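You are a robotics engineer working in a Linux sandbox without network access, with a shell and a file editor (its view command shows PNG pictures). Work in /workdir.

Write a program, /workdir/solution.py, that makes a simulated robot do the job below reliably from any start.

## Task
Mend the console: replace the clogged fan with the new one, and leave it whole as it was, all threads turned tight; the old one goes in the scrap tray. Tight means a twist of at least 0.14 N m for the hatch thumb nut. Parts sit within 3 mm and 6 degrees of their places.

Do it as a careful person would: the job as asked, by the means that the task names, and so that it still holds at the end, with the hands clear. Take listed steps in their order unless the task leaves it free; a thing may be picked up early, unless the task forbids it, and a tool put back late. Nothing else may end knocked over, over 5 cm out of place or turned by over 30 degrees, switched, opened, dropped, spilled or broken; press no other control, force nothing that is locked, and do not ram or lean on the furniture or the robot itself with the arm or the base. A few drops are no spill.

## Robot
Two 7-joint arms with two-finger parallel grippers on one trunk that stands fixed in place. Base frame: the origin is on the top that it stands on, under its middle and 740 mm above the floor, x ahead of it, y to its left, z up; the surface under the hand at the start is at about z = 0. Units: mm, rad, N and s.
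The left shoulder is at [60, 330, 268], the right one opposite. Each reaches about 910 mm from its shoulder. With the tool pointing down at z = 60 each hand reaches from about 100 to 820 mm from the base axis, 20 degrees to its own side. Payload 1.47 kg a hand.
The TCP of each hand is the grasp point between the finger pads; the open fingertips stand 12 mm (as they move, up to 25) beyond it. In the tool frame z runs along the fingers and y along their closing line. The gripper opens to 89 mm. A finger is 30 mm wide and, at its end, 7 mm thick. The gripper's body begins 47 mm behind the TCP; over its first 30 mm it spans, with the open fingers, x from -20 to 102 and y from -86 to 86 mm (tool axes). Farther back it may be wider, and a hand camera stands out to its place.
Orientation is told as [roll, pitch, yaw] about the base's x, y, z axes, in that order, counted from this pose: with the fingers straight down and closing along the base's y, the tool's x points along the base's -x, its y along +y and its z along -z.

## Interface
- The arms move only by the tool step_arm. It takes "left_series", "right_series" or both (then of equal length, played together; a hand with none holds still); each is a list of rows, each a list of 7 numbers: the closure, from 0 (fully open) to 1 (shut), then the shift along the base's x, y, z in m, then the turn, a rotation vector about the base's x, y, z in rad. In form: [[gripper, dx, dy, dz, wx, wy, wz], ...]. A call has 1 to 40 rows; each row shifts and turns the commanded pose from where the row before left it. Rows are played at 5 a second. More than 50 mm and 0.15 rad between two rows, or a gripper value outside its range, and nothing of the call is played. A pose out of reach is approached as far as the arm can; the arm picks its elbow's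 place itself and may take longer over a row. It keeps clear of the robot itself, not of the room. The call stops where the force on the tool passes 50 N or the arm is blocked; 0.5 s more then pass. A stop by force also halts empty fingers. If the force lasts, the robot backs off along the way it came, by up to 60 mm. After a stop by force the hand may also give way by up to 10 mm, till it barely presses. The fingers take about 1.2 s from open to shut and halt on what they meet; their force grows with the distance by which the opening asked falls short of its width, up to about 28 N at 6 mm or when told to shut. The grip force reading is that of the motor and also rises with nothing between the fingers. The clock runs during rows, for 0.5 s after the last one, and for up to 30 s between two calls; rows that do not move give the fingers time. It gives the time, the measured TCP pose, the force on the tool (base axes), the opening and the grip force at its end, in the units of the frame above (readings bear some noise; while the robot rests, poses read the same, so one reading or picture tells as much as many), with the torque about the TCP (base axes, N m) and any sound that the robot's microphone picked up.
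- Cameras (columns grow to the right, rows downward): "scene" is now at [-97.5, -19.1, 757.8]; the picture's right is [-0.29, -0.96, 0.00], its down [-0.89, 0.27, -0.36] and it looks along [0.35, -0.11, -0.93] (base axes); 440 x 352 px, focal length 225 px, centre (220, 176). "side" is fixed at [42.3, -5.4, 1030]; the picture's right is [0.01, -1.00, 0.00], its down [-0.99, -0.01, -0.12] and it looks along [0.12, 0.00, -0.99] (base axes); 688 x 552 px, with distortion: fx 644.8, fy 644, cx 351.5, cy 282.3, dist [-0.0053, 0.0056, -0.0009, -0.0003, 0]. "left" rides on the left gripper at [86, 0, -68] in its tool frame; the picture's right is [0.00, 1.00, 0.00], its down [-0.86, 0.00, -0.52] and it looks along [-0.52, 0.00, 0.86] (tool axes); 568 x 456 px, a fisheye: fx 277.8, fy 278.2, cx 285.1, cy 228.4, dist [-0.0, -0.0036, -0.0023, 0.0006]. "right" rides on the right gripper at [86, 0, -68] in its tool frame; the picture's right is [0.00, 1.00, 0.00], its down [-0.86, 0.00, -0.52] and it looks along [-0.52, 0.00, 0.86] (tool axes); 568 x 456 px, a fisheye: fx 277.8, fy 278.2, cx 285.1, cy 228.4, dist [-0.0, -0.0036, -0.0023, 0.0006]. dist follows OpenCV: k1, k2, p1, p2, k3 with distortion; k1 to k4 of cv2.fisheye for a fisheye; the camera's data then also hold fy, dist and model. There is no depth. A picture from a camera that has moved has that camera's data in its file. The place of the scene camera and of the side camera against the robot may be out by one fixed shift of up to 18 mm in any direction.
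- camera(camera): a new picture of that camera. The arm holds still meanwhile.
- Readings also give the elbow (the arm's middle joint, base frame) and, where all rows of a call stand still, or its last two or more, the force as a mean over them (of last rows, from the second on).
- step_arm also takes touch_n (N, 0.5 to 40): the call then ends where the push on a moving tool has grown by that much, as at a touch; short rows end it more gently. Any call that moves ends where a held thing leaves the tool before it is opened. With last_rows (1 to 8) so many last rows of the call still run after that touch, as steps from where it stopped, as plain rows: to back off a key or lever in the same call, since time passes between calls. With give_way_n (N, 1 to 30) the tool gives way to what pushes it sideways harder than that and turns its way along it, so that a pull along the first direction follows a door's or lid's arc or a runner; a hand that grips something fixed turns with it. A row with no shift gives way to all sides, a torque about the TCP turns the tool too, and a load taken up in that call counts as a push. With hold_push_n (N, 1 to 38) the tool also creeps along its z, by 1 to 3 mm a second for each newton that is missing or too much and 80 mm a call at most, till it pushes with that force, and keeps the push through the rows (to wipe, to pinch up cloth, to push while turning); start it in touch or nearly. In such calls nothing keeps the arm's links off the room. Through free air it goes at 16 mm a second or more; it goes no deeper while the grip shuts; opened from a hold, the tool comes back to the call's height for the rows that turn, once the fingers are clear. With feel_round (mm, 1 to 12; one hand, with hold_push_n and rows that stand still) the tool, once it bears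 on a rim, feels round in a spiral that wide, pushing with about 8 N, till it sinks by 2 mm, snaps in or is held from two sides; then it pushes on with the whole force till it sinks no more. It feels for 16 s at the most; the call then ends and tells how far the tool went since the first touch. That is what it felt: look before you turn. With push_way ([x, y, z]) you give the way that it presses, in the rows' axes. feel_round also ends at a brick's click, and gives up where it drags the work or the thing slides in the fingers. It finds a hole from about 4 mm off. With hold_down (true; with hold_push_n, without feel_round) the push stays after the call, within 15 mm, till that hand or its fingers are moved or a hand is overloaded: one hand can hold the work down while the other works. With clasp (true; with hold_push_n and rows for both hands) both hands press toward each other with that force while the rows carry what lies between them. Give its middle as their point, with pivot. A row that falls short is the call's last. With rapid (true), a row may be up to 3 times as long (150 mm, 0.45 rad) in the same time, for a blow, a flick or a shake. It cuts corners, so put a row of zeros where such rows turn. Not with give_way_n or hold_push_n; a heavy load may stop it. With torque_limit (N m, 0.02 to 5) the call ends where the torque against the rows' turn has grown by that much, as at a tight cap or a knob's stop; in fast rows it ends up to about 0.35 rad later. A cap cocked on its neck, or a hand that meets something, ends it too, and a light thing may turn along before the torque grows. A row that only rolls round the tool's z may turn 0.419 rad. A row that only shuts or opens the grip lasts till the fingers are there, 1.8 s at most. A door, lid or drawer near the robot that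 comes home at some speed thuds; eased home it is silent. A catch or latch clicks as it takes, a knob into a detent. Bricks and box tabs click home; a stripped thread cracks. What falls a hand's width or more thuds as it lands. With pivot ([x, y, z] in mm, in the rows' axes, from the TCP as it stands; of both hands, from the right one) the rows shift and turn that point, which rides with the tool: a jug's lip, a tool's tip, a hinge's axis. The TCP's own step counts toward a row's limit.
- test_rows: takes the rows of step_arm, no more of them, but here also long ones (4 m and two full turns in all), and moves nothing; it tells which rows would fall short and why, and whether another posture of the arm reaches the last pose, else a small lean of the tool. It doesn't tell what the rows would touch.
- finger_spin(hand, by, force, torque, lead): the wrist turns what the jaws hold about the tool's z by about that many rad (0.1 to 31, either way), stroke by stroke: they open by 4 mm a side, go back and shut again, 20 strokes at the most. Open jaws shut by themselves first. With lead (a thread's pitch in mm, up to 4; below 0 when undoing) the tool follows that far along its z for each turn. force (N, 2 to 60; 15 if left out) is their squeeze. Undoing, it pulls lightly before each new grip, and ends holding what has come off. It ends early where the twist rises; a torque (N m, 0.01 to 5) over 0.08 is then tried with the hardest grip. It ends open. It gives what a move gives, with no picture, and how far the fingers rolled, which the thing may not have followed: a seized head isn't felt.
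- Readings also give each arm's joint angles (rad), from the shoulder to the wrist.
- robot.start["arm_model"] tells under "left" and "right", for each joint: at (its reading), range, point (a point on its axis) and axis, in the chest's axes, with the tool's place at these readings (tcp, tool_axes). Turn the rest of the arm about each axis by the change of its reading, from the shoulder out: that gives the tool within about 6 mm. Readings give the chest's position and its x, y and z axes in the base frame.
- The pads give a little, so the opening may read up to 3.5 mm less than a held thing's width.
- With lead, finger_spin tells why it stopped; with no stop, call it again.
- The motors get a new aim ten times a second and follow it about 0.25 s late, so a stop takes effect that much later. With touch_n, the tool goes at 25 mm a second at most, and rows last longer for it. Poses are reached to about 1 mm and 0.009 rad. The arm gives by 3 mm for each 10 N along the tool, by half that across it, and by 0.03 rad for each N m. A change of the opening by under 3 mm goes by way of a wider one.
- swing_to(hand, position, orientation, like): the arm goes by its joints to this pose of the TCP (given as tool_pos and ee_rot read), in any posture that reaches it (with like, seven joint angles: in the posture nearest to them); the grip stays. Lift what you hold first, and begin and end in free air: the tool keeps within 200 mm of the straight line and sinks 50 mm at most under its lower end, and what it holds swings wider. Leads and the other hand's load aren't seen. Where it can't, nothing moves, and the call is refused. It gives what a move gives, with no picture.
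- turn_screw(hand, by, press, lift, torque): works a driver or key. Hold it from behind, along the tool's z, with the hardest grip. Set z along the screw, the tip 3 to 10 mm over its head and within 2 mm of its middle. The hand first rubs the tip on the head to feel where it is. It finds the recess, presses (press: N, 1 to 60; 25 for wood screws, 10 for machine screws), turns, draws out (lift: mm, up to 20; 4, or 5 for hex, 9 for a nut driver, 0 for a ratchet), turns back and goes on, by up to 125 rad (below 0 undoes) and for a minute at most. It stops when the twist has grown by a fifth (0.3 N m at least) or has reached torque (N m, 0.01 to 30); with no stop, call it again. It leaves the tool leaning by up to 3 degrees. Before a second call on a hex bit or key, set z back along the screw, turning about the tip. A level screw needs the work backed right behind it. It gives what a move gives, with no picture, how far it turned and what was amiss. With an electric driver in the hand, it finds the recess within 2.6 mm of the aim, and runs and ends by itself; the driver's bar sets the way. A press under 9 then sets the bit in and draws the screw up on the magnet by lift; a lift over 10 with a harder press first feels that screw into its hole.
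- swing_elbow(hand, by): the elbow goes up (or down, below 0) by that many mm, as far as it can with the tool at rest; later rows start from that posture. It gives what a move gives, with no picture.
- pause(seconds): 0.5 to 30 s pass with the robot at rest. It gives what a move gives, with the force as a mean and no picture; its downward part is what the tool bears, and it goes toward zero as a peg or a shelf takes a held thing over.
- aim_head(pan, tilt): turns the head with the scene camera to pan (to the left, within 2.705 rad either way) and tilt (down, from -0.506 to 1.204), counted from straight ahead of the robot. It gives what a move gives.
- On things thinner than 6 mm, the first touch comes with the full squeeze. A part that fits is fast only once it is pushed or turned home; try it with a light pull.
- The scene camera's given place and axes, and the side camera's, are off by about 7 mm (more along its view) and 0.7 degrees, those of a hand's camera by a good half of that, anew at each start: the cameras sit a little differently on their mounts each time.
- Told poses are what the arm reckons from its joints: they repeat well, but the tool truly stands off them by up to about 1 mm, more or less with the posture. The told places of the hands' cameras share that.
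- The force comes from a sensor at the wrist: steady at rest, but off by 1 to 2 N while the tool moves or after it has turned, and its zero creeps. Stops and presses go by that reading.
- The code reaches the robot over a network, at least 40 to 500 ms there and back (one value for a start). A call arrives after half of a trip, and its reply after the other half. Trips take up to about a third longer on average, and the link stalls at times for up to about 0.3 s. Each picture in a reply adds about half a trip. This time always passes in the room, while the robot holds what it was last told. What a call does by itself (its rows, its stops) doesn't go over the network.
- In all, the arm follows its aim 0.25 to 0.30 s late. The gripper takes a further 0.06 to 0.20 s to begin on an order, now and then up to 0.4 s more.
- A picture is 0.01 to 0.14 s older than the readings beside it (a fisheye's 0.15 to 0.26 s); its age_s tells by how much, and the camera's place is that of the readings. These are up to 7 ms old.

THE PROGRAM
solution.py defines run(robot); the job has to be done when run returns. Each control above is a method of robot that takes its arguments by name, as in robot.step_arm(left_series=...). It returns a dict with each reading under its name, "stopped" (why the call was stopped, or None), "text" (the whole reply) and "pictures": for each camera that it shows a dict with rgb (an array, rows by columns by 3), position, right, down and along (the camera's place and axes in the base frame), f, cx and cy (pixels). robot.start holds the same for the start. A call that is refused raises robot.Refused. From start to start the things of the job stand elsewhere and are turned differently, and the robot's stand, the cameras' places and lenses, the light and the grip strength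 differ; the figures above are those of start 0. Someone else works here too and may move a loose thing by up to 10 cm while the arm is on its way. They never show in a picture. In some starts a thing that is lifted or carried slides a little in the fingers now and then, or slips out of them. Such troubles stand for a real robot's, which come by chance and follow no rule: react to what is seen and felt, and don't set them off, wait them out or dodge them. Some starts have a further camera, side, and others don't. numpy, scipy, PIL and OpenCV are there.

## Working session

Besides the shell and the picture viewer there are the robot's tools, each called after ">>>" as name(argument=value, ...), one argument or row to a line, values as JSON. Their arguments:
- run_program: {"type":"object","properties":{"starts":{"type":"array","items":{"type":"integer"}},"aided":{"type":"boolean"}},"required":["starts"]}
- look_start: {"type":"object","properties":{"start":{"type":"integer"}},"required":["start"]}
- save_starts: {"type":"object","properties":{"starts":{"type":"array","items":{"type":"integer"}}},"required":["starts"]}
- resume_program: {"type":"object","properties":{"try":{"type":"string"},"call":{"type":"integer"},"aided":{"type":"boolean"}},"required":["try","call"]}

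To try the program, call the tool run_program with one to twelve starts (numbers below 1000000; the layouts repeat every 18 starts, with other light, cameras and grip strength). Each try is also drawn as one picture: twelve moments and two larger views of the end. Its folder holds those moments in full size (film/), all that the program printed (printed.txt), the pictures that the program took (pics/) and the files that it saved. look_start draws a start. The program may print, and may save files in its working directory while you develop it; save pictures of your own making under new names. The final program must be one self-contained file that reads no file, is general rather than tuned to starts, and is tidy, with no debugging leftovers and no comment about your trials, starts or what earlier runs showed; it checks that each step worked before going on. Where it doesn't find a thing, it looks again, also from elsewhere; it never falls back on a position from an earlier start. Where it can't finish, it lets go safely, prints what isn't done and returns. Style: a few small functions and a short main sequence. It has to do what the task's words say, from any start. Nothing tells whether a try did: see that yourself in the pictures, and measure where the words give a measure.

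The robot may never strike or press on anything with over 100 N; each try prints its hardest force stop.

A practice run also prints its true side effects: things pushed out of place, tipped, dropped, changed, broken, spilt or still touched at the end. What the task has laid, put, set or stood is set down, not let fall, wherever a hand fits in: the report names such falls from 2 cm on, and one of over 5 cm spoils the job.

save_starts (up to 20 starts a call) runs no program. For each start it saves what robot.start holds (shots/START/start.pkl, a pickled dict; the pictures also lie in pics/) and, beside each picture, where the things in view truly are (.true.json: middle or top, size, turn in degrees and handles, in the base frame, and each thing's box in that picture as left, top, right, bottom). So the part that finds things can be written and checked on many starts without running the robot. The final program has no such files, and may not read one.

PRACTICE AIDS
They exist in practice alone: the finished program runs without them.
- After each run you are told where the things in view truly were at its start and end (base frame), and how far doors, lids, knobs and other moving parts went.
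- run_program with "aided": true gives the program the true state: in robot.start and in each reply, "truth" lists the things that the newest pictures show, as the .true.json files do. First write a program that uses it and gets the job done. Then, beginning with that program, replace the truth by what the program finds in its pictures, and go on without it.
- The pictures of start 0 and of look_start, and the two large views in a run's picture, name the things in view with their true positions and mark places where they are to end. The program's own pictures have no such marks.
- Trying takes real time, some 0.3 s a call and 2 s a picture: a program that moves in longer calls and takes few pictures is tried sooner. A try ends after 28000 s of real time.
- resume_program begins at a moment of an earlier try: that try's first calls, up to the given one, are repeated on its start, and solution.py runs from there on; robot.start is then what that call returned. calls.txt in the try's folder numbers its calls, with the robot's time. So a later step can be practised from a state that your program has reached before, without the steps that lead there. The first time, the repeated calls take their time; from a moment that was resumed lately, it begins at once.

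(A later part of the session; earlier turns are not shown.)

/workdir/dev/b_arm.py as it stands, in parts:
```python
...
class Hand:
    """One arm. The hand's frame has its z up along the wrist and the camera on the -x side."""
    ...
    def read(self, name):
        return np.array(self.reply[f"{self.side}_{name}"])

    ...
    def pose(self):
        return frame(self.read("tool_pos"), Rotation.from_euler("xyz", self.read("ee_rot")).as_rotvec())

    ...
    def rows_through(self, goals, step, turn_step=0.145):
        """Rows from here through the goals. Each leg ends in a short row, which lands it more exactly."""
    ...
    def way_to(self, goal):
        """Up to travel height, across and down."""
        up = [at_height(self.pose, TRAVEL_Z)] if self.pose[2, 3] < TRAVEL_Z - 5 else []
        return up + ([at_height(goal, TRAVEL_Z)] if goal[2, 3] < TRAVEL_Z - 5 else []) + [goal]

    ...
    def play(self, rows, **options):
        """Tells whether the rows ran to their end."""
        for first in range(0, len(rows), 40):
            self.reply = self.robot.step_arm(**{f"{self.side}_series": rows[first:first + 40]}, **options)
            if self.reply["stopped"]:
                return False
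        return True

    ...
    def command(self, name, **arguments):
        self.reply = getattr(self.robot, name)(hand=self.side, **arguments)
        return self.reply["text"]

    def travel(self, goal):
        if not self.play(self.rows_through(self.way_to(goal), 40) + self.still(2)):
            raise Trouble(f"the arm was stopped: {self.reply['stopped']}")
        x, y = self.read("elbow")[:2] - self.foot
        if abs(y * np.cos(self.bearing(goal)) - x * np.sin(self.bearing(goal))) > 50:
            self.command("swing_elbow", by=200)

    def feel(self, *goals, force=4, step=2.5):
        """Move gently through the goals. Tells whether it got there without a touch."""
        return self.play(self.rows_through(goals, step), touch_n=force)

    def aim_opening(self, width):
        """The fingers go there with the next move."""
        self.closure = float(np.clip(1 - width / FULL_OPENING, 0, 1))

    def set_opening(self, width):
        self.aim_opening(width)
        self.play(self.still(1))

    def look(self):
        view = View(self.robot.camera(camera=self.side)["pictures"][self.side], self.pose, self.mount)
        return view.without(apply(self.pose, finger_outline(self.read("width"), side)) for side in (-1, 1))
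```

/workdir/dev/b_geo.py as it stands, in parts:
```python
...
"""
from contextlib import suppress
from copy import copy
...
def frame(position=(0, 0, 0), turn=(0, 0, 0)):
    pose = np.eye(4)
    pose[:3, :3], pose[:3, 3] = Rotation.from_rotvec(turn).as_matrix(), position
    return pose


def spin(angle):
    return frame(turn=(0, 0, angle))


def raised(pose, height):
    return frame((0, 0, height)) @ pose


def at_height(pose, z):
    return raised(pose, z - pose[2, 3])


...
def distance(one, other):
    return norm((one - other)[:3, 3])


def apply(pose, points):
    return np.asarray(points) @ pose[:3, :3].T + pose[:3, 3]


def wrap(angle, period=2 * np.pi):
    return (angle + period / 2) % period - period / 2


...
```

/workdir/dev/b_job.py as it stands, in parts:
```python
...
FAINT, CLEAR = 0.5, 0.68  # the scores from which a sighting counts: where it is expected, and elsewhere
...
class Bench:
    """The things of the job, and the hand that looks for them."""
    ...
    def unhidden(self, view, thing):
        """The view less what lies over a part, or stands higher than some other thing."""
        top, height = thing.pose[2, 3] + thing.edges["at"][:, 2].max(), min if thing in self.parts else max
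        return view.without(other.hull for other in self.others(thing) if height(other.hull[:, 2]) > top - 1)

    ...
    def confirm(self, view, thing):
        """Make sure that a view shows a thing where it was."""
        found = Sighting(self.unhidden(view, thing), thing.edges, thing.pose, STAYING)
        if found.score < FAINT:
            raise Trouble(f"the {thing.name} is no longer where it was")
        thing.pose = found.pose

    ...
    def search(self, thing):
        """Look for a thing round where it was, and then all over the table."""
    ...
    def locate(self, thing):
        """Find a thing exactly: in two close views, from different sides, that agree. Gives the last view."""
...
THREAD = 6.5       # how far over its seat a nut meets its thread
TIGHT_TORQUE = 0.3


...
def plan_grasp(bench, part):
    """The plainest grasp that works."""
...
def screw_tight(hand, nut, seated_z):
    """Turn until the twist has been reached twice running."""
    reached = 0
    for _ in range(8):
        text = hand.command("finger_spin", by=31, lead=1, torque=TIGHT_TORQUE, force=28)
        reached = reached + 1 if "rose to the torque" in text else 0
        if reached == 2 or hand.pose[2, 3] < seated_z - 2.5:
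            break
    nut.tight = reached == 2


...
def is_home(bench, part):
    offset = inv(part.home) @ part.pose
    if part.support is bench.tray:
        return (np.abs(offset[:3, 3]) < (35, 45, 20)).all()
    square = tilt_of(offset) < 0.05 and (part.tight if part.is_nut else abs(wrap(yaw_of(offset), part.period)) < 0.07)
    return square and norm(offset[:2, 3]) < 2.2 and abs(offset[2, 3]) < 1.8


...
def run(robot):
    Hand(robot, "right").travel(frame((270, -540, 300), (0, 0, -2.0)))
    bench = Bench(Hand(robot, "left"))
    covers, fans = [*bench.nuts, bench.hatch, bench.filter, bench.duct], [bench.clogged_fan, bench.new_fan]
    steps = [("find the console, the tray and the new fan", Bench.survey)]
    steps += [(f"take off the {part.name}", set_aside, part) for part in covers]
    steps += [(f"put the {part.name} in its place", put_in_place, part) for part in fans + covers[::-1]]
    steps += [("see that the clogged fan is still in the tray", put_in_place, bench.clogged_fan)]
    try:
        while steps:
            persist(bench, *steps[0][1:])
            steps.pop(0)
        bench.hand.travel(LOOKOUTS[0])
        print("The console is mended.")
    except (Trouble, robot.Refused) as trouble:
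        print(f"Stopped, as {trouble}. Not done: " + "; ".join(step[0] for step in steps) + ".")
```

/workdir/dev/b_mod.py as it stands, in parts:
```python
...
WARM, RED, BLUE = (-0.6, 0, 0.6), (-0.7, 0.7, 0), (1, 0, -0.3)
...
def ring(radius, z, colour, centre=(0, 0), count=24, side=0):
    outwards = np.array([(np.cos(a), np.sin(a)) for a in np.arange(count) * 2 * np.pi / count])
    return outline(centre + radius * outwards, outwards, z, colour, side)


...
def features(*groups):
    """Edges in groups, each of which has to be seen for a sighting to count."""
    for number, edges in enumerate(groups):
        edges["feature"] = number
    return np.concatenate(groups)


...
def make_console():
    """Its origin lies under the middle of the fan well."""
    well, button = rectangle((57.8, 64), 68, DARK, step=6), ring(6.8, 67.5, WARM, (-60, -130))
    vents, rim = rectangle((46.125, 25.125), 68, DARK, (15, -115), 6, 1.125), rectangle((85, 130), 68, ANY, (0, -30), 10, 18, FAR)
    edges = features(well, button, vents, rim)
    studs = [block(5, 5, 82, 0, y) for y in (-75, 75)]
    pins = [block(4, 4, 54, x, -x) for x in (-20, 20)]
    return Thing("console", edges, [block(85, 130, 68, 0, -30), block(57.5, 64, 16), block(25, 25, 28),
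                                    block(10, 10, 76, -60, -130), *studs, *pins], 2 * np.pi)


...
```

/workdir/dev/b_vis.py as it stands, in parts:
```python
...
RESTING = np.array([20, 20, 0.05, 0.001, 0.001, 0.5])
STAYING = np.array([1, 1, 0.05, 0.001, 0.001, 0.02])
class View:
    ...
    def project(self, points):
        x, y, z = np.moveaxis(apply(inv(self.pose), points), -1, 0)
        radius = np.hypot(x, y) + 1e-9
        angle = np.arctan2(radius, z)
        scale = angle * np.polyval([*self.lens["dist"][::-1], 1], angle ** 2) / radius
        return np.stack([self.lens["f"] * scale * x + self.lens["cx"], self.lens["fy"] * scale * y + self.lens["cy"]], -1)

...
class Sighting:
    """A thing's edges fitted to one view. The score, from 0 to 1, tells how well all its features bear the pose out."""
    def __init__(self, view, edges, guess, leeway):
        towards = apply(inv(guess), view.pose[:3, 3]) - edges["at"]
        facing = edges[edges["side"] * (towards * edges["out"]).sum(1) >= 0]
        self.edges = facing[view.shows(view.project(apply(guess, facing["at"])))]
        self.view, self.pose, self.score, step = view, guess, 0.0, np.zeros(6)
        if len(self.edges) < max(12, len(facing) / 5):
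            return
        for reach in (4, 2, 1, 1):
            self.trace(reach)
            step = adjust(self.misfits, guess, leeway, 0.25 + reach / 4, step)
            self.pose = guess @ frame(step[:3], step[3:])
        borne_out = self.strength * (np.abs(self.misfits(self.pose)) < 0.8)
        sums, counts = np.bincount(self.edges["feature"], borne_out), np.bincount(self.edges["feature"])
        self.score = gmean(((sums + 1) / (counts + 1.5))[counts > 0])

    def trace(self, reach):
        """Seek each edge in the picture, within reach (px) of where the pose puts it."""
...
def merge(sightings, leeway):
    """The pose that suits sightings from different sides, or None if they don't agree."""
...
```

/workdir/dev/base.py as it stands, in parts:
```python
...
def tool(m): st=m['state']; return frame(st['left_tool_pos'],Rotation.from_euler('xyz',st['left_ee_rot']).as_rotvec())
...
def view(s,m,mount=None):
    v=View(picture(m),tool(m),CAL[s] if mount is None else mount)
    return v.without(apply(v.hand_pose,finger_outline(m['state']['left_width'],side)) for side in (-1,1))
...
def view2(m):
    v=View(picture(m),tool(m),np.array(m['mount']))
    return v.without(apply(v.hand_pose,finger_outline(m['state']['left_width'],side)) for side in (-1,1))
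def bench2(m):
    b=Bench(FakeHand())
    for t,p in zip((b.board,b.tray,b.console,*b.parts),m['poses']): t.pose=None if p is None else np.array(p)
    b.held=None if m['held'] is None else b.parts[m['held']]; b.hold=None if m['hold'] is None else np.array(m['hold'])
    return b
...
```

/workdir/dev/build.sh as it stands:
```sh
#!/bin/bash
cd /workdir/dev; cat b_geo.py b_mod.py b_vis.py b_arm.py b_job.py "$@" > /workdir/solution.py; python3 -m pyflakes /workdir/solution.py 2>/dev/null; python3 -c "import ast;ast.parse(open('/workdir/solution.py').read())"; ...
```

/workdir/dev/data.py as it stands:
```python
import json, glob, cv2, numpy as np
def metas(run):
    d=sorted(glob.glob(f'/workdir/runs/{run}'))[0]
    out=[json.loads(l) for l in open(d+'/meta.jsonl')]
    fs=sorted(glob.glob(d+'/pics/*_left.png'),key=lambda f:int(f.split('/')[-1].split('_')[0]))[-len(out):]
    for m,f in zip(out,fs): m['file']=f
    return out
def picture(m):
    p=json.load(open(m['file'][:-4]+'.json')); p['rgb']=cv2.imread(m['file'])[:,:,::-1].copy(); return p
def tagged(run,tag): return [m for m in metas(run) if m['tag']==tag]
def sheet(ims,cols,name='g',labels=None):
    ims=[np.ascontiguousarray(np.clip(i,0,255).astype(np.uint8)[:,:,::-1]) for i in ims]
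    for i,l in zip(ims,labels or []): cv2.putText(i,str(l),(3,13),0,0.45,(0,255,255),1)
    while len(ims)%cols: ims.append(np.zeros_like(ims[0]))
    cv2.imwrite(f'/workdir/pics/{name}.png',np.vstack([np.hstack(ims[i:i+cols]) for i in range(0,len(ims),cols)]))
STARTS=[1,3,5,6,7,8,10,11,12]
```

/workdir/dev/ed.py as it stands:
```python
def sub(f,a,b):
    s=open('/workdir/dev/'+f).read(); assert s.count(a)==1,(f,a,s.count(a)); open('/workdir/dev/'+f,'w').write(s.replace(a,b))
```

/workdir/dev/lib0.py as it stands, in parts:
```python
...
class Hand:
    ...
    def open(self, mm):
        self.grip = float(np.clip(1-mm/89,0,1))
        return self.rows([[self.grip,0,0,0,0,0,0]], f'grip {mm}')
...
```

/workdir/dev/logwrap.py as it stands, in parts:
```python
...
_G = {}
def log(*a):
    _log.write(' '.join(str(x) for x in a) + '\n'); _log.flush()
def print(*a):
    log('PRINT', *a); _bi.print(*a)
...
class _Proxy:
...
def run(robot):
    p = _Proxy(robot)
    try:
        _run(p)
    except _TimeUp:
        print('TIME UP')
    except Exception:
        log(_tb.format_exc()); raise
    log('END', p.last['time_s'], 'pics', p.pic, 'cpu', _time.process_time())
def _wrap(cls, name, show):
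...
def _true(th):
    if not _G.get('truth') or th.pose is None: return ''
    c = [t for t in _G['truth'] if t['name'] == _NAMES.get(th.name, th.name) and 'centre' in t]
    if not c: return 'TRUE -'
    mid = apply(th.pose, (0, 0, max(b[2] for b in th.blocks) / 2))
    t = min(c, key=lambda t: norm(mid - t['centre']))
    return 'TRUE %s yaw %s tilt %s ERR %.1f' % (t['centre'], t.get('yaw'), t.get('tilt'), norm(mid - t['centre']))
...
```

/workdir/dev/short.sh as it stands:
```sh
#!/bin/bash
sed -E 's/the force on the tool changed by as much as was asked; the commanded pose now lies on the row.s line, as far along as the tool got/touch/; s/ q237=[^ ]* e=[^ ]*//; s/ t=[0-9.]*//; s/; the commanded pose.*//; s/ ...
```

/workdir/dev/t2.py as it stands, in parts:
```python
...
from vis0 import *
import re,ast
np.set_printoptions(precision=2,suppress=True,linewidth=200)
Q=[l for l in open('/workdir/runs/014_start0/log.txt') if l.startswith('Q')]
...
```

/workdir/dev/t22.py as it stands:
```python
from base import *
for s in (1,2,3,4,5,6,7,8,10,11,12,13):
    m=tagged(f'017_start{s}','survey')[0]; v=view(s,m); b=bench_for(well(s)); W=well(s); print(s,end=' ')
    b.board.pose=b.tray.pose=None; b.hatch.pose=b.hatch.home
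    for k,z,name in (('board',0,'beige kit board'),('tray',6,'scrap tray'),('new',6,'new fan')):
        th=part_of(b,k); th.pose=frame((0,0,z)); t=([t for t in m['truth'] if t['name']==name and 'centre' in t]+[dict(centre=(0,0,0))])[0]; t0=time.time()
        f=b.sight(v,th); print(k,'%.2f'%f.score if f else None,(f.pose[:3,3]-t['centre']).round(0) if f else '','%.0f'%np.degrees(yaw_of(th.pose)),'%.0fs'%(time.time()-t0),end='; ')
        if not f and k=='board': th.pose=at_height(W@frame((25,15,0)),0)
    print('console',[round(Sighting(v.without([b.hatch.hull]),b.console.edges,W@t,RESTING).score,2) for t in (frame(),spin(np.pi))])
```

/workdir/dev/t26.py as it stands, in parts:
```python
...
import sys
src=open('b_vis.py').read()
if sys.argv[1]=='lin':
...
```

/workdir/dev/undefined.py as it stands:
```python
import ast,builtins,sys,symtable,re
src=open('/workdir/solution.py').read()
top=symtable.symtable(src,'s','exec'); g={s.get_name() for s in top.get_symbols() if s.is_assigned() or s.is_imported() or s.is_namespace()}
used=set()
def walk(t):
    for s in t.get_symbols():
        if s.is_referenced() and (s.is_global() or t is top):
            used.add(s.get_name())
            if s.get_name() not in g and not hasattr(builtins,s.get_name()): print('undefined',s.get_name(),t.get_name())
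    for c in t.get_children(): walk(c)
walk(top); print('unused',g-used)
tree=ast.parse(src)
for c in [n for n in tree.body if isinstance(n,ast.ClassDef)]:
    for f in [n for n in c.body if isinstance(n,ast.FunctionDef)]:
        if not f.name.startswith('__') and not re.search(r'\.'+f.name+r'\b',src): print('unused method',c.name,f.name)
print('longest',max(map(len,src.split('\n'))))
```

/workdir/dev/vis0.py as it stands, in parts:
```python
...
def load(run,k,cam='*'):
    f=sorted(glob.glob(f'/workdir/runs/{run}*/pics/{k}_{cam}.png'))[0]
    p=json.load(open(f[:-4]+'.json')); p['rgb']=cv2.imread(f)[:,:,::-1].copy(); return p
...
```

View /workdir/pics/g.png

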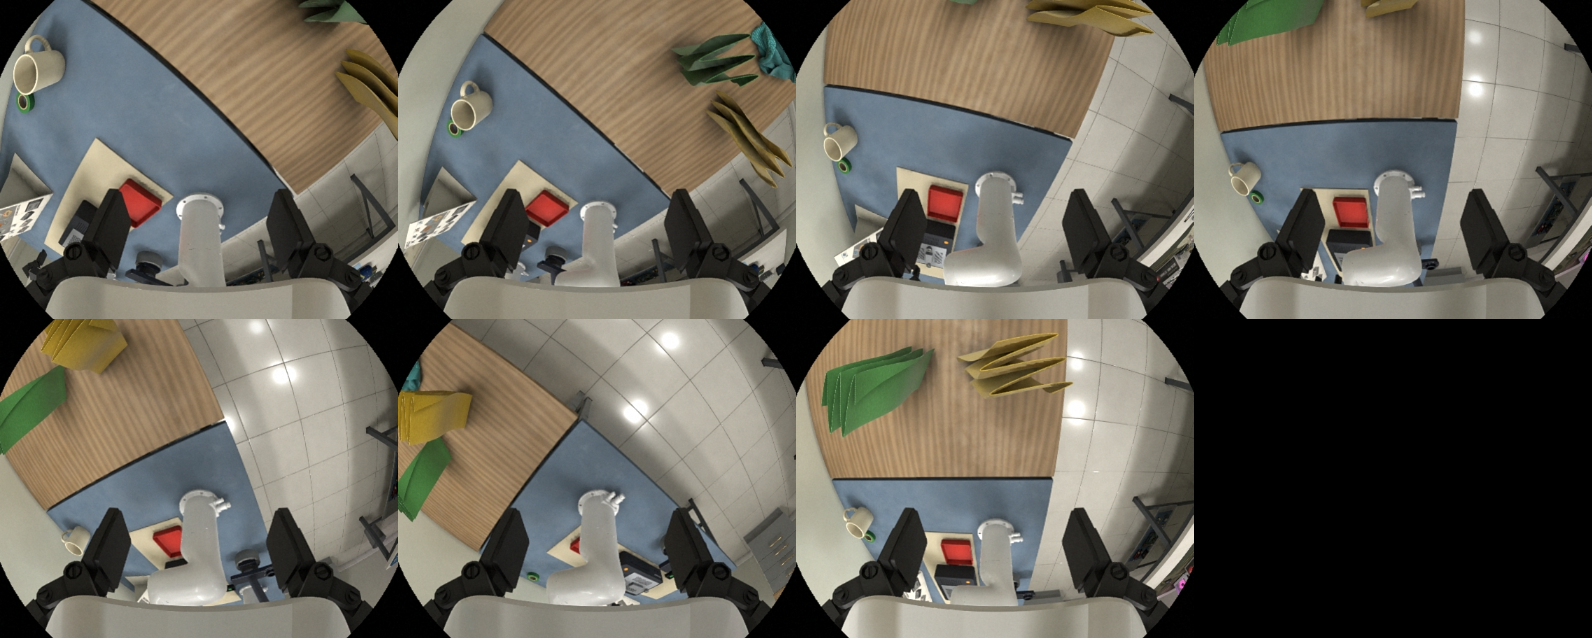

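```bash
cd /workdir/dev; cat > exp2.py <<'E'


def run(robot):
    robot = _Proxy(robot)
    right, left = Hand(robot, "right"), Hand(robot, "left")
    print(right.read('joint angles'), right.read('tool_pos'))
    left.travel(frame((300, 50, 200), (0, 0, 2.0)))
    for bearing, r, z, q1 in ((-1.0, 400, 420, 0.8), (-1.0, 400, 420, 0.3), (-1.0, 400, 420, 1.4), (-1.3, 440, 400, 0.8), (-0.8, 440, 400, 0.8)):
        try:
            right.command("swing_to", position=[60 + r * np.cos(bearing), -330 + r * np.sin(bearing), z], orientation=[0, 0, wrap(bearing + np.pi)], like=[q1, -0.2, bearing - q1, 1.7, 0, 1.6, 0])
        except robot.Refused as e:
            print('refused', e); continue
        rows = []
        for x, y, zz in ((207, -225, 35), (207, -225, 220), (190, -250, 35)):
            s = ''
            for roll in np.arange(-2.5, 2.6, 0.5):
                g = frame((x, y, zz)); g = g @ spin(left.bearing(g) + np.pi + roll)
                rep = robot._r.test_rows(left_series=left.rows_through(left.way_to(g), 80, 0.3))
                s += '+' if 'every row is in reach' in rep['text'] else '.'
            rows.append(s)
        print(bearing, r, z, q1, rows, right.read('joint angles').round(1).tolist(), right.read('elbow').tolist(), right.reply['time_s'])
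E
./build.sh logwrap.py exp2.py; python3 - <<'E'
import pickle
for s in range(18):
    d=pickle.load(open(f'/workdir/shots/{s}/start.pkl','rb')); print(s,d['right_tool_pos'],d['right_joint angles'],d['left_tool_pos'],[round(v) for v in d['arm_model']['right']['point'][0]])
E
```

```text
1021 /workdir/solution.py
0 [383.4, -77.2, 343.0] [0.744, -0.23, -0.07, 1.955, -0.016, 1.419, -2.464] [374.0, 272.3, 362.5] [60, -330, 0]
1 [389.6, -40.3, 278.7] [0.644, -0.131, 0.073, 2.039, 0.01, 1.234, -2.431] [309.0, 241.3, 377.3] [60, -330, 0]
2 [445.0, -237.1, 367.7] [1.642, -0.668, -0.967, 1.885, -0.538, 1.663, -2.403] [375.4, 110.7, 374.9] [60, -330, 0]
3 [385.3, -68.6, 330.1] [0.677, -0.209, 0.0, 1.97, 0.0, 1.381, -2.464] [319.3, 226.7, 380.0] [60, -330, 0]
4 [377.1, -105.4, 333.0] [0.824, -0.312, -0.175, 2.053, -0.054, 1.396, -2.475] [415.8, 202.4, 299.4] [60, -330, 0]
5 [406.9, -220.4, 304.4] [1.365, -0.63, -0.805, 2.183, -0.442, 1.442, -2.414] [364.3, 143.9, 368.1] [60, -330, 0]
6 [462.0, 8.3, 307.0] [0.539, 0.162, 0.178, 1.62, -0.03, 1.361, -2.423] [393.0, 430.8, 362.7] [60, -330, 0]
7 [369.3, -129.9, 305.3] [0.951, -0.398, -0.312, 2.189, -0.122, 1.335, -2.452] [361.0, 152.5, 361.1] [60, -330, 0]
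8 [434.1, -160.4, 288.4] [1.447, -0.386, -0.878, 2.098, -0.304, 1.309, -2.454] [400.0, 233.0, 301.2] [60, -330, 0]
9 [362.3, -149.7, 338.3] [1.042, -0.471, -0.387, 2.135, -0.175, 1.45, -2.429] [375.0, 113.0, 362.1] [60, -330, 0]
10 [385.6, -71.7, 379.3] [0.651, -0.201, 0.017, 1.822, 0.002, 1.518, -2.47] [413.9, 207.8, 281.9] [60, -330, 0]
11 [379.7, -95.0, 298.9] [0.845, -0.283, -0.185, 2.124, -0.054, 1.297, -2.461] [389.3, 319.2, 350.1] [60, -330, 0]
12 [389.7, -39.2, 294.9] [0.649, -0.134, 0.07, 1.995, 0.009, 1.279, -2.428] [463.0, 402.4, 316.9] [60, -330, 0]
13 [420.4, -194.8, 271.1] [1.408, -0.522, -0.873, 2.211, -0.407, 1.309, -2.426] [369.4, 130.0, 318.7] [60, -330, 0]
14 [386.7, -59.9, 337.9] [0.613, -0.187, 0.068, 1.925, 0.012, 1.403, -2.463] [372.4, 274.2, 339.7] [60, -330, 0]
15 [382.0, -85.9, 315.9] [0.787, -0.257, -0.122, 2.053, -0.031, 1.346, -2.464] [329.3, 211.4, 352.3] [60, -330, 0]
16 [437.9, -149.3, 276.1] [1.454, -0.332, -0.892, 2.103, -0.271, 1.264, -2.468] [445.6, 278.0, 330.6] [60, -330, 0]
17 [444.9, -128.1, 291.3] [0.92, -0.162, -0.405, 2.019, -0.066, 1.272, -2.602] [396.4, 238.9, 301.5] [60, -330, 0]
```

>>> run_program(
  starts=[33],
  aided=true,
)

```text
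start 33: the program ran to its end; ended at 69 s after 171 calls; force stops 0; side effects: none; picture: runs/022_start33/film.png
truly, at the start (base frame, mm): new fan middle [147.0, 224.0, 14.0], turned 177.0 degrees; service hatch middle [237.0, 45.0, 83.0], turned -90.0 degrees; hatch thumb nut middle [237.0, 120.0, 85.0], turned -90.0 degrees; hatch thumb nut middle [237.0, -30.0, 85.0], turned -90.0 degrees; scrap tray top [207.0, -225.0, 10.0], turned -90.0 degrees; game console middle [237.0, 15.0, 47.0], turned -90.0 degrees; console leaflet middle [540.0, 169.0, 133.0], turned -97.0 degrees; scrap tray middle [207.0, -225.0, 20.0], turned -90.0 degrees; beige kit board middle [262.0, 60.0, 3.0], turned -90.0 degrees; insulating tape middle [610.0, -260.0, 10.0], turned -90.0 degrees; mug middle [580.0, -400.0, 48.0], turned -50.0 degrees
truly, at the end (base frame, mm): new fan middle [147.0, 224.0, 14.0], turned 177.0 degrees; service hatch middle [237.0, 45.0, 83.0], turned -90.0 degrees; hatch thumb nut middle [237.0, 120.0, 85.0], turned -90.0 degrees; hatch thumb nut middle [237.0, -30.0, 85.0], turned -90.0 degrees; scrap tray top [207.0, -225.0, 10.0], turned -90.0 degrees; game console middle [237.0, 15.0, 47.0], turned -90.0 degrees; beige kit board middle [262.0, 60.0, 3.0], turned -90.0 degrees; console leaflet middle [540.0, 169.0, 133.0], turned -97.0 degrees; scrap tray middle [207.0, -225.0, 20.0], turned -90.0 degrees
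[ 0.834 -0.302 -0.183  2.128 -0.056  1.311 -2.47 ] [ 378.4 -101.1  303.2]
-1.0 400 420 0.8 ['+++++++++++', '...........', '...........'] [0.8, 0.5, -2.2, 1.7, 0.4, 1.7, -0.4] [168.9, -277.0, 540.0] 7.8
-1.0 400 420 0.3 ['+++++++++++', '+++++++++++', '.+..++.++++'] [0.2, -0.4, -0.9, 1.7, -0.3, 1.7, 0.3] [-23.0, -392.0, 546.7] 20.6
-1.0 400 420 1.4 ['+++++++++++', '...........', '.+..++.++++'] [1.1, 0.3, -2.4, 1.7, 0.2, 1.7, -0.2] [119.2, -287.9, 557.2] 33.3
-1.3 440 400 0.8 ['+++++++++++', '+++++++++++', '.+..++.++++'] [0.9, 0.2, -2.3, 1.7, 0.1, 1.6, -0.1] [95.0, -346.0, 563.1] 45.3
-0.8 440 400 0.8 ['+++++++++++', '+++++++++++', '.+..++.++++'] [0.7, -0.4, -1.2, 1.6, -0.4, 1.7, 0.3] [14.9, -431.8, 543.9] 58.7
```

```bash
cd /workdir/dev; cat > t33.py <<'E'
from base import *
# refit the button; console pose from the hatch's/duct's true place
data=[]
for s in (18,27,28,29,33,34):
    ms=metas(f'020_start{s}')
    for m in ms:
        if m['poses'][2] is None or m['held'] is not None: continue
        if not any(k in m['tag'] for k in ('hatch','duct','filter','new fan','nut')): continue
        b=bench2(m); W=b.console.pose
        if norm(tool(m)[:2,3]-W[:2,3])>140: continue
        v=b.unhidden(view2(m),b.console); f=Sighting(v,b.console.edges,W,RESTING)
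        if f.score>.45 and (f.edges['feature']==1).sum()>10: data.append((s,v,f))
print(len(data))
x=np.array([-60,-130,6.8,67.5])
for it in range(3):
    fs=[]
    for s,v,f in data:
        e=features(ring(x[2],x[3],WARM,x[:2],48))
        g=Sighting(v,e,f.pose,np.full(6,1e-4))
        if len(g.edges)>=12: g.pose=f.pose; g.trace(3); fs.append(g)
    def res(y):
        out=[]
        for g in fs:
            at=g.edges['at']+g.edges['out']*(y[2]-x[2])+(*(y[:2]-x[:2]),y[3]-x[3])
            out.append(((g.view.project(apply(g.pose,at))-g.pixel)*g.normal).sum(1)*np.sqrt(g.strength))
        return np.concatenate(out)
    r=least_squares(res,x,loss='soft_l1',f_scale=.5); x=r.x; print(x,np.median(np.abs(r.fun)),np.percentile(np.abs(r.fun),90),len(fs))
E
timeout 500 python3 -u t33.py
```

```text
127
[ -59.88 -129.96    6.72   67.21] 0.4421970633143888 1.1176611638028693 127
[ -59.83 -129.95    6.73   67.23] 0.4239295648472785 1.067162181123259 127
[ -59.8  -129.95    6.74   67.24] 0.4182892220086474 1.0652247283573169 127
```

```bash
cd /workdir/dev; python3 - <<'E'
from ed import sub
sub('b_mod.py','edges = features(well, button, vents, rim)','edges = features(well, np.r_[button, vents], rim)')
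sub('b_geo.py','from contextlib import suppress','import re\nfrom contextlib import suppress')
sub('b_vis.py','''        if len(self.edges) < max(12, len(facing) / 5):
            return
''','''        self.hidden = len(self.edges) < max(12, len(facing) / 5)
        if self.hidden:
            return
''')
sub('b_job.py','''        """Make sure that a view shows a thing where it was."""
        found = Sighting(self.unhidden(view, thing), thing.edges, thing.pose, STAYING)
        if found.score < FAINT:
''','''        """Make sure, as far as a view shows it, that a thing is where it was."""
        found = Sighting(self.unhidden(view, thing), thing.edges, thing.pose, STAYING)
        if found.score < FAINT and not found.hidden:
''')
sub('b_job.py','''    """Turn until the twist has been reached twice running."""
    reached = 0
    for _ in range(8):
        text = hand.command("finger_spin", by=31, lead=1, torque=TIGHT_TORQUE, force=28)
        reached = reached + 1 if "rose to the torque" in text else 0
        if reached == 2 or hand.pose[2, 3] < seated_z - 2.5:
            break
    nut.tight = reached == 2
''','''    """Turn until the nut has twice borne the twist, the second time with the fingertips well clear of the hatch."""
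    borne = 0
    for _ in range(9):
        text = hand.command("finger_spin", by=31, lead=0 if borne else 1, torque=TIGHT_TORQUE, force=28)
        slipped_at = re.search(r"at about ([\\d.]+) N m", text)
        borne += "rose to the torque" in text or bool(slipped_at and float(slipped_at[1]) >= LEAST_TORQUE)
        nut.tight = borne == 2
        if nut.tight:
            return
        if borne or hand.pose[2, 3] < seated_z - 1:
            hand.feel(at_height(hand.pose, seated_z + 2))
''')
sub('b_job.py','TIGHT_TORQUE = 0.3\n','TIGHT_TORQUE, LEAST_TORQUE = 0.3, 0.2\n')
sub('b_job.py','norm(offset[:2, 3]) < 2.2 and','norm(offset[:2, 3]) < 4 and')
sub('b_job.py','''def run(robot):
    Hand(robot, "right").travel(frame((270, -540, 300), (0, 0, -2.0)))
    bench = Bench(Hand(robot, "left"))
''','''def stow_right_arm(bench):
    """Move the idle arm aside, with the bulge of its shoulder turned away from the work."""
    hand = Hand(bench.hand.robot, "right")
    hand.command("swing_to", position=[275, -665, 420], orientation=[0, 0, 2.14], like=[0.3, -0.4, -1, 1.7, -0.3, 1.7, 0.3])


def run(robot):
    bench = Bench(Hand(robot, "left"))
''')
sub('b_job.py','''    steps = [("find the console''','''    steps = [("move the right arm aside", stow_right_arm), ("find the console''')
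E
cat > t34.py <<'E'
from base import *
for s in (18,27,28,29,33,34):
    ms=metas(f'020_start{s}'); out=collections.defaultdict(list); last=None; mg=[]
    for i,m in enumerate(ms):
        if m['poses'][2] is None: continue
        b=bench2(m); W=b.console.pose
        if b.held: b.held.pose=tool(m)@b.hold
        if norm(tool(m)[:2,3]-W[:2,3])>20: last=None; continue
        v=b.unhidden(view2(m),b.console); f=Sighting(v,b.console.edges,W,STAYING)
        closed=distance(b.hatch.pose,b.hatch.home)<5
        out[('held '+b.held.name) if b.held else 'closed' if closed else 'open'].append('hid' if f.hidden else '%.2f'%f.score)
        if closed:
            g=Sighting(v,b.console.edges,W,RESTING)
            if last and g.score: p=merge([last,g],RESTING); mg.append(None if p is None else (p-b.hatch.pose)[:2,3].round(1).tolist())
            last=g if g.score else None
    print(s,{k:' '.join(sorted(v)[:6]) for k,v in out.items()},mg)
E
timeout 500 python3 -u t34.py
```

```text
18 {'closed': '0.83 0.86 0.91 0.92 0.93 0.94', 'open': '0.87 0.87 0.87 0.88 0.89 0.89'} [[0.2, 0.3], [0.0, 0.1], [-0.0, 0.7]]
27 {'closed': '0.88 0.89 0.91 0.91 0.91 0.91', 'open': '0.87 0.87 0.88 0.88 0.89 0.89', 'held new fan': '0.91', 'held air duct': '0.98', 'held dust filter': '0.93', 'held hatch': 'hid'} [[-0.1, 0.1], [-0.2, 0.5], [-0.5, 0.5], [-0.5, 0.5], [-0.3, 0.8], [0.4, 0.9]]
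28 {'closed': '0.85 0.88 0.88 0.89 0.90 0.91', 'open': '0.86 0.87 0.88 0.88 0.88 0.88', 'held new fan': '0.92', 'held air duct': '0.97', 'held dust filter': '0.93', 'held hatch': 'hid'} [[-0.1, 0.1], [0.1, -0.1], [-0.5, 0.4], [-0.4, 0.1], [-0.4, 0.7], [-0.5, 0.7]]
29 {'closed': '0.82 0.86 0.87 0.88 0.89 0.89', 'open': '0.85 0.86 0.86 0.88 0.88 0.88', 'held new fan': '0.89', 'held air duct': '0.88', 'held dust filter': '0.90', 'held hatch': 'hid'} [[0.2, 0.9], [-0.2, 0.1], [-0.2, 0.8], [-0.9, -0.2], [-0.8, -0.1], [-0.7, 0.2], [-0.9, 0.2]]
33 {'closed': '0.80 0.80 0.89 0.90 0.90 0.90', 'open': '0.86 0.86 0.87 0.88 0.89 0.90'} [[-0.1, 0.3], [0.1, 0.5], [-0.1, 0.3], [-0.0, 0.7]]
34 {'closed': '0.72 0.82 0.89 0.89 0.90 0.94', 'open': '0.89 0.90 0.90 0.90 0.91 0.94'} [[0.1, 0.2], [0.3, 0.2], [-0.1, 0.1], [0.0, -0.6]]
```

```bash
cd /workdir/runs; for s in 18 27 28 29 33 34; do echo "== $s"; grep -E "NOT SEEN|merge None|left the tool|PRINT" 020_start$s/log.txt | grep -v 'scrap tray' | cut -c1-150 | sort | uniq -c | sort -rn | head -5;  grep -E "> locate" 020_start$s/log.txt | grep -v -E 'scrap tray|console' | sed -E 's/.*locate (.*) \[.*ERR ([0-9.]+).*/\2/' | tr '\n' ' '; echo; grep -E "plan_grasp" 020_start$s/log.txt | grep -v 'tilt 0.0'; done; ../dev/short.sh 020_start27/log.txt | awk '/=== STEP put_in_place new/{f=1} /=== STEP put_in_place air/{f=0} f' | grep -v -E '^#[0-9]+ PIC|test every row|swing_elbow|> merge|first_workable|scrap tray' | sed -E 's/ T=\[[^]]*\]//; s/ 0\.[0-9]s$//' | cut -c1-200 | head -60
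```

```text
== 18
      1 PRINT Trying again: the hand can't get at the place of the clogged fan.
      1 PRINT Stopped, as it went wrong too often. Not done: put the clogged fan in its place; put the new fan in its place; put the air duct in its place; pu
0.2 0.6 0.7 0.6 0.5 0.6 1.0 
== 27
      1 PRINT The console is mended.
0.4 0.6 0.5 0.5 0.3 0.1 0.6 0.9 0.4 0.2 0.9 1.0 0.5 1.0 0.3 0.5 0.4 0.9 0.6 0.6 0.8 0.7 0.9 0.6 0.9 0.3 
   > plan_grasp [177.6 224.4 31.9] yaw 92.2 tilt 14.5 roll -0.80 0.0s
== 28
      1 PRINT The console is mended.
      1    > merge None 0.0s
1.2 1.3 0.9 0.9 0.5 0.7 1.0 1.3 1.0 0.7 1.5 0.6 0.7 0.8 0.8 0.7 0.7 1.3 0.9 0.9 0.7 0.7 1.4 
== 29
      1 PRINT The console is mended.
      1    > sight hatch NOT SEEN TRUE [237.0, 45.0, 83.0] yaw -90.0 tilt 0 ERR 241.2 56.8s
2.3 1.5 2.3 1.8 1.8 1.7 1.6 1.7 2.2 2.3 2.1 2.0 1.8 1.4 1.9 1.9 1.2 1.2 1.4 2.1 1.8 1.5 1.6 1.5 
   > plan_grasp [192.9 272.3 33.2] yaw 123.8 tilt 11.5 roll -0.57 0.0s
== 33
      6 PRINT Trying again: the hand can't get at the place of the clogged fan.
      1 PRINT Stopped, as it went wrong too often. Not done: put the clogged fan in its place; put the new fan in its place; put the air duct in its place; pu
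0.8 0.5 0.6 0.6 0.2 0.4 0.6 0.8 0.8 0.8 0.8 0.8 
== 34
      1 PRINT Stopped, as it went wrong too often. Not done: put the clogged fan in its place; put the new fan in its place; put the air duct in its place; pu
0.7 0.8 0.7 0.6 0.4 0.7 
=== STEP put_in_place new fan t 1425.0
#592 l 14r c0.30 d=[28.8,268.9,0.0]  p=[287.2,-4.7,134.6] r=[0.005,-0.003,2.767] F=[-0.5,0.2,-0.3] w=62.0
   > sight console 0.89 [286.9 -5.0 6.0] yaw 0.1 tilt 0.1
#594 l 12r c0.30 d=[-0.3,-0.3,0.4]  p=[287.3,-4.8,134.3] r=[-0.002,-0.003,1.567] F=[-0.5,0.4,-0.4] w=62.0
   > sight console 0.79 [286.9 -4.8 6.1] yaw 0.1 tilt 0.1
   > locate console [286.9 -4.9 6.1] yaw 0.1 tilt 0.0 TRUE -
#596 l 14r c0.30 d=[-1.5,223.2,0.7]  p=[285.8,217.8,135.4] r=[-0.001,0.005,3.044] F=[-0.2,0.0,-0.5] w=62.0
   > sight new fan 0.97 [182.6 227.6 5.6] yaw 1.4 tilt 9.5
#598 l 12r c0.30 d=[-75.1,-89.6,-0.4]  p=[211.3,128.6,135.5] r=[0.002,0.002,1.848] F=[-0.4,0.3,-0.3] w=62.0
   > sight new fan 0.97 [182.0 227.5 5.2] yaw 1.2 tilt 9.5
   > locate new fan [181.9 227.6 5.0] yaw 1.3 tilt 9.3 TRUE [180.0, 228.0, 12.0] yaw -179.0 tilt 10 ERR 0.9
   > is_home new fan False [-104.6 232.7 -29.1] yaw 1.2 tilt 9.3
#600 test left hand would fall short: row 7, 8, 9 (row 7: joint 2, 4 at its end (1 is at the shoulder); short by 34.0 mm and 0.0 rad; another posture of the arm
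#601 test left hand would fall short: row 4, 5, 6 (row 4: joint 2, 4 at its end (1 is at the shoulder); short by 34.0 mm and 0.0 rad; another posture of the arm
#602 test left hand would fall short: row 13, 14, 15 (row 13: joint 4, 7 at its end (1 is at the shoulder); short by 51.0 mm and 0.0 rad; another posture of the
#603 test left hand would fall short: row 9, 10, 11 (row 9: joint 2, 4 at its end (1 is at the shoulder); short by 35.0 mm and 0.0 rad; another posture of the a
#604 test left hand would fall short: row 8, 9 (row 8: joint 2, 4 at its end (1 is at the shoulder); short by 22.0 mm and 0.0 rad; another posture of the arm re
   > plan_grasp [177.6 224.4 31.9] yaw 92.2 tilt 14.5 roll -0.80
#606 l 10r c0.30 d=[-33.7,95.8,-43.6]  p=[177.5,224.0,91.9] r=[-0.17,-0.197,1.623] F=[-0.5,0.1,-0.4] w=62.0
   > confirm new fan 0.99 moved [-0.3 -0.1] TRUE [180.0, 228.0, 12.0] yaw -179.0 tilt 10 ERR 0.9
#609 l 3r c0.30 d=[-0.2,0.1,-30.0]  p=[177.5,223.9,62.5] r=[-0.161,-0.188,1.627] F=[0.0,0.4,-0.2] w=62.0
#610 l 9r c0.30 d=[-0.2,0.4,-30.7] {'touch_n': 5} p=[177.3,224.0,31.5] r=[-0.173,-0.192,1.628] F=[-0.1,0.1,-0.1] w=62.0
#611 l 1r c1.00 d=[0.0,0.0,0.0]  p=[177.5,223.9,31.5] r=[-0.169,-0.197,1.628] F=[-0.2,-0.1,0.3] w=49.9
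#612 l 9r c1.00 d=[0.0,0.0,28.0] {'touch_n': 8} p=[176.8,224.4,59.1] r=[-0.168,-0.194,1.628] F=[0.4,-0.1,-0.2] w=49.9
#614 l 14r c1.00 d=[125.0,81.8,-6.2]  p=[302.4,305.9,52.8] r=[-0.002,-0.201,1.592] F=[0.2,-0.2,0.0] w=49.9
#616 l 12r c1.00 d=[-0.3,-0.0,-28.4] {'touch_n': 4} p=[301.9,306.4,34.0] r=[-0.002,-0.201,1.592] F=[-0.2,0.2,0.6] w=49.9 | stopped in row 10: touch
#617 l 1r c0.30 d=[0.0,0.0,0.0]  p=[302.0,306.4,33.9] r=[-0.002,-0.201,1.592] F=[-0.1,0.0,-0.1] w=62.0
#618 l 7r c0.30 d=[0.0,0.0,101.1]  p=[302.1,305.7,134.8] r=[0.0,-0.201,1.592] F=[0.1,0.1,-0.2] w=62.0
#620 l 19r c0.30 d=[2.2,5.6,0.1]  p=[303.6,310.9,134.9] r=[0.002,0.002,-2.621] F=[0.2,0.4,-0.3] w=62.0
   > sight new fan 0.99 [301.8 310.3 6.2] yaw 1.1 tilt 0.2
#622 l 12r c0.30 d=[0.5,-2.4,0.1]  p=[303.4,308.6,135.2] r=[0.004,0.004,2.459] F=[0.1,0.2,-0.4] w=62.0
   > sight new fan 0.99 [302.0 310.5 6.0] yaw 1.1 tilt 0.2
   > locate new fan [302.0 310.4 5.6] yaw 1.1 tilt 0.0 TRUE [302.0, 310.0, 14.0] yaw -179.0 tilt 0 ERR 1.0
   > plan_grasp [302.0 310.4 30.2] yaw -178.9 tilt 0.0 roll 0.10
#625 l 11r c0.30 d=[-1.4,1.8,-45.0]  p=[301.9,309.5,90.1] r=[-0.002,-0.005,-3.126] F=[0.0,0.1,0.0] w=62.0
   > confirm new fan 0.99 moved [-0.5 -0.1] TRUE [302.0, 310.0, 14.0] yaw -179.0 tilt 0 ERR 1.0
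#627 l 3r c0.30 d=[-0.4,0.8,-29.8]  p=[301.6,311.2,60.0] r=[-0.002,-0.003,-3.118] F=[0.1,0.4,-0.1] w=62.0
#628 l 9r c0.30 d=[-0.1,-0.9,-29.7] {'touch_n': 5} p=[301.8,310.2,31.0] r=[0.004,0.004,-3.117] F=[0.2,-0.4,-0.2] w=62.0
#629 l 1r c1.00 d=[0.0,0.0,0.0]  p=[301.7,310.2,31.1] r=[0.004,0.003,-3.124] F=[0.0,-0.2,0.3] w=49.9
#630 l 9r c1.00 d=[0.0,0.0,28.0] {'touch_n': 8} p=[301.5,309.9,58.7] r=[0.004,0.003,-3.124] F=[0.0,0.0,-0.5] w=49.9
#632 l 16r c1.00 d=[-14.4,-314.8,43.8]  p=[287.2,-5.6,101.9] r=[-0.005,0.002,-3.14] F=[0.2,-0.1,-0.3] w=49.9
   > best_of 0.82
   > measure_hold [-0.4 -0.0 -24.6] yaw -179.8 tilt 0.0 TRUE [288.0, -5.0, 85.0] yaw -180.0 tilt 0 ERR 0.6
   > confirm console 0.90 moved [ 0.  -0.2] TRUE -
   > line_up [286.9 -5.1 34.1] yaw -0.0 tilt 0.0
#634 l 19r c1.00 d=[-0.7,0.5,-45.2] {'touch_n': 4} p=[287.0,-5.5,59.3] r=[0.002,-0.004,-3.14] F=[-0.5,0.0,1.1] w=49.9 | stopped in row 19: touch
#635 l 5r c1.00 d=[0.0,0.0,0.0] {'hold_push_n': 8} p=[286.9,-5.5,59.2] r=[0.003,0.002,-3.14] F=[-0.9,1.5,6.8] w=49.9
#636 l 1r c0.30 d=[0.0,0.0,0.0]  p=[286.8,-5.4,59.1] r=[0.003,0.003,-3.14] F=[-0.1,-0.3,-0.2] w=62.0
#637 l 6r c0.30 d=[0.0,0.0,75.9]  p=[286.4,-4.9,131.5] r=[0.003,0.003,-3.14] F=[0.1,0.0,-0.2] w=62.0
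#638 l 6r c0.30 d=[0.5,-0.2,3.5]  p=[286.9,-5.0,135.7] r=[-0.002,-0.003,2.764] F=[0.0,0.2,-0.2] w=62.0
   > sight new fan 0.77 [286.9 -5.2 33.9] yaw -0.2 tilt 0.8
#640 l 12r c0.30 d=[0.0,-0.2,-0.7]  p=[286.9,-4.4,134.5] r=[-0.002,-0.005,1.565] F=[-0.2,-0.1,-0.5] w=62.0
   > sight new fan 0.85 [286.8 -5.0 33.7] yaw 0.2 tilt 0.7
   > locate new fan [286.8 -5.2 34.1] yaw 0.0 tilt 0.0 TRUE [287.0, -5.0, 42.0] yaw -180.0 tilt 0 ERR 0.5
   > confirm console 0.77 moved [-0.3 -0. ] TRUE -
   > is_home new fan True [0.2 -0.0 -0.0] yaw -0.0 tilt 0.1
```

```bash
cd /workdir/dev; python3 - <<'E'
from ed import sub
sub('b_job.py','lead=0 if borne else 1','lead=1')
sub('b_job.py','''    hand = Hand(bench.hand.robot, "right")
    hand.command("swing_to", position=[275, -665, 420], orientation=[0, 0, 2.14], like=[0.3, -0.4, -1, 1.7, -0.3, 1.7, 0.3])
''','''    hand, position, yaw = Hand(bench.hand.robot, "right"), [275, -665, 420], 2.14
    hand.travel(frame(position, (0, 0, yaw)))
    hand.command("swing_to", position=position, orientation=[0, 0, yaw], like=[0.3, -0.4, -1, 1.7, -0.3, 1.7, 0.3])
''')
sub('logwrap.py','''    log('END', p.last''','''    b = _G['bench']
    if _G.get('truth') and all(n.tight for n in b.nuts):
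        try:
            for nut in b.nuts:
                h = b.hand; b.locate(nut); before = _true(nut); h.aim_opening(34)
                g = raised(plan_grasp(b, nut), 2.5) @ spin(np.pi / 2)
                h.travel(raised(g, 30)); h.feel(g, force=5, step=4); h.set_opening(0)
                h.play([[1, 0, 0, 0, 0, 0, -0.02]] * 30, torque_limit=0.14); st = h.reply['stopped']
                h.set_opening(34); h.travel(raised(g, 60)); h.look()
                print('TIGHTCHECK', before.split('tilt')[0].split(']')[-1], '->', _true(nut).split('tilt')[0].split(']')[-1], (st or 'no stop')[:50])
        except Exception: log(_tb.format_exc())
    log('END', p.last''')
sub('logwrap.py',"> 2700","> 3000")
E
./build.sh logwrap.py; python3 undefined.py; timeout 400 python3 -u t22.py | cut -c1-200
```

```text
1022 /workdir/solution.py
unused set()
longest 210
1 board 0.80 [-0. -0. -3.] 0 3s; tray 0.97 [ 256. -174.    6.] -0 1s; new 0.94 [ 4. -0. -3.] -19 7s; console [np.float64(0.86), np.float64(0.17)]
2 board 0.81 [-1. -1. -3.] -0 3s; tray None  0 1s; new 0.95 [ 0. -1. -7.] -35 7s; console [np.float64(0.85), np.float64(0.16)]
3 board 0.85 [ 1. -1. -3.] 0 3s; tray 0.96 [ -0.   0. -14.] -0 1s; new 0.94 [ 2. -0. -7.] 19 6s; console [np.float64(0.86), np.float64(0.12)]
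4 board 0.80 [-0. -0. -3.] 0 3s; tray 0.91 [ -0.  39. -14.] -1 1s; new 0.95 [-0.  0. -7.] 29 6s; console [np.float64(0.83), np.float64(0.17)]
5 board 0.84 [ 0.  0. -3.] 0 3s; tray 0.96 [  0.   0. -14.] -0 1s; new 0.95 [ 0.  1. -6.] 9 7s; console [np.float64(0.84), np.float64(0.19)]
6 board 0.91 [-1. -0. -3.] 0 3s; tray 0.97 [ -1.   1. -14.] -0 1s; new 0.83 [-1.  0. -6.] -1 9s; console [np.float64(0.84), np.float64(0.22)]
7 board 0.78 [-0. -1. -3.] 0 4s; tray 0.93 [ -1.  -0. -14.] -1 1s; new 0.94 [ 1. -0. -7.] -31 8s; console [np.float64(0.88), np.float64(0.25)]
8 board 0.82 [ 0.  0. -3.] 0 3s; tray 0.88 [  0.   1. -14.] -1 1s; new 0.95 [-0.  1. -7.] -45 7s; console [np.float64(0.86), np.float64(0.11)]
10 board 0.85 [ 0. -1. -3.] 0 4s; tray 0.94 [  0.  -0. -14.] -0 1s; new 0.94 [ 0.  0. -7.] -7 8s; console [np.float64(0.91), np.float64(0.15)]
11 board 0.85 [ 1. -1. -3.] 0 4s; tray 0.96 [  1.  -0. -14.] -0 1s; new 0.95 [ 1. -0. -7.] 34 8s; console [np.float64(0.9), np.float64(0.09)]
12 board 0.85 [-0. -1. -3.] -0 4s; tray 0.92 [ 256. -176.    6.] -0 1s; new 0.94 [ 0. -1. -6.] -20 7s; console [np.float64(0.8), np.float64(0.13)]
13 board 0.83 [-0. -0. -3.] -0 3s; tray None  0 1s; new 0.94 [ 0.  0. -6.] -13 8s; console [np.float64(0.87), np.float64(0.16)]
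```

```bash
cd /workdir/dev; python3 - <<'E'
from ed import sub
sub('b_job.py','''    hand.command("swing_to", position=position''','''    with suppress(hand.robot.Refused):
        hand.command("swing_to", position=position''')
E
./build.sh logwrap.py; python3 undefined.py
```

```text
1023 /workdir/solution.py
unused set()
longest 210
```

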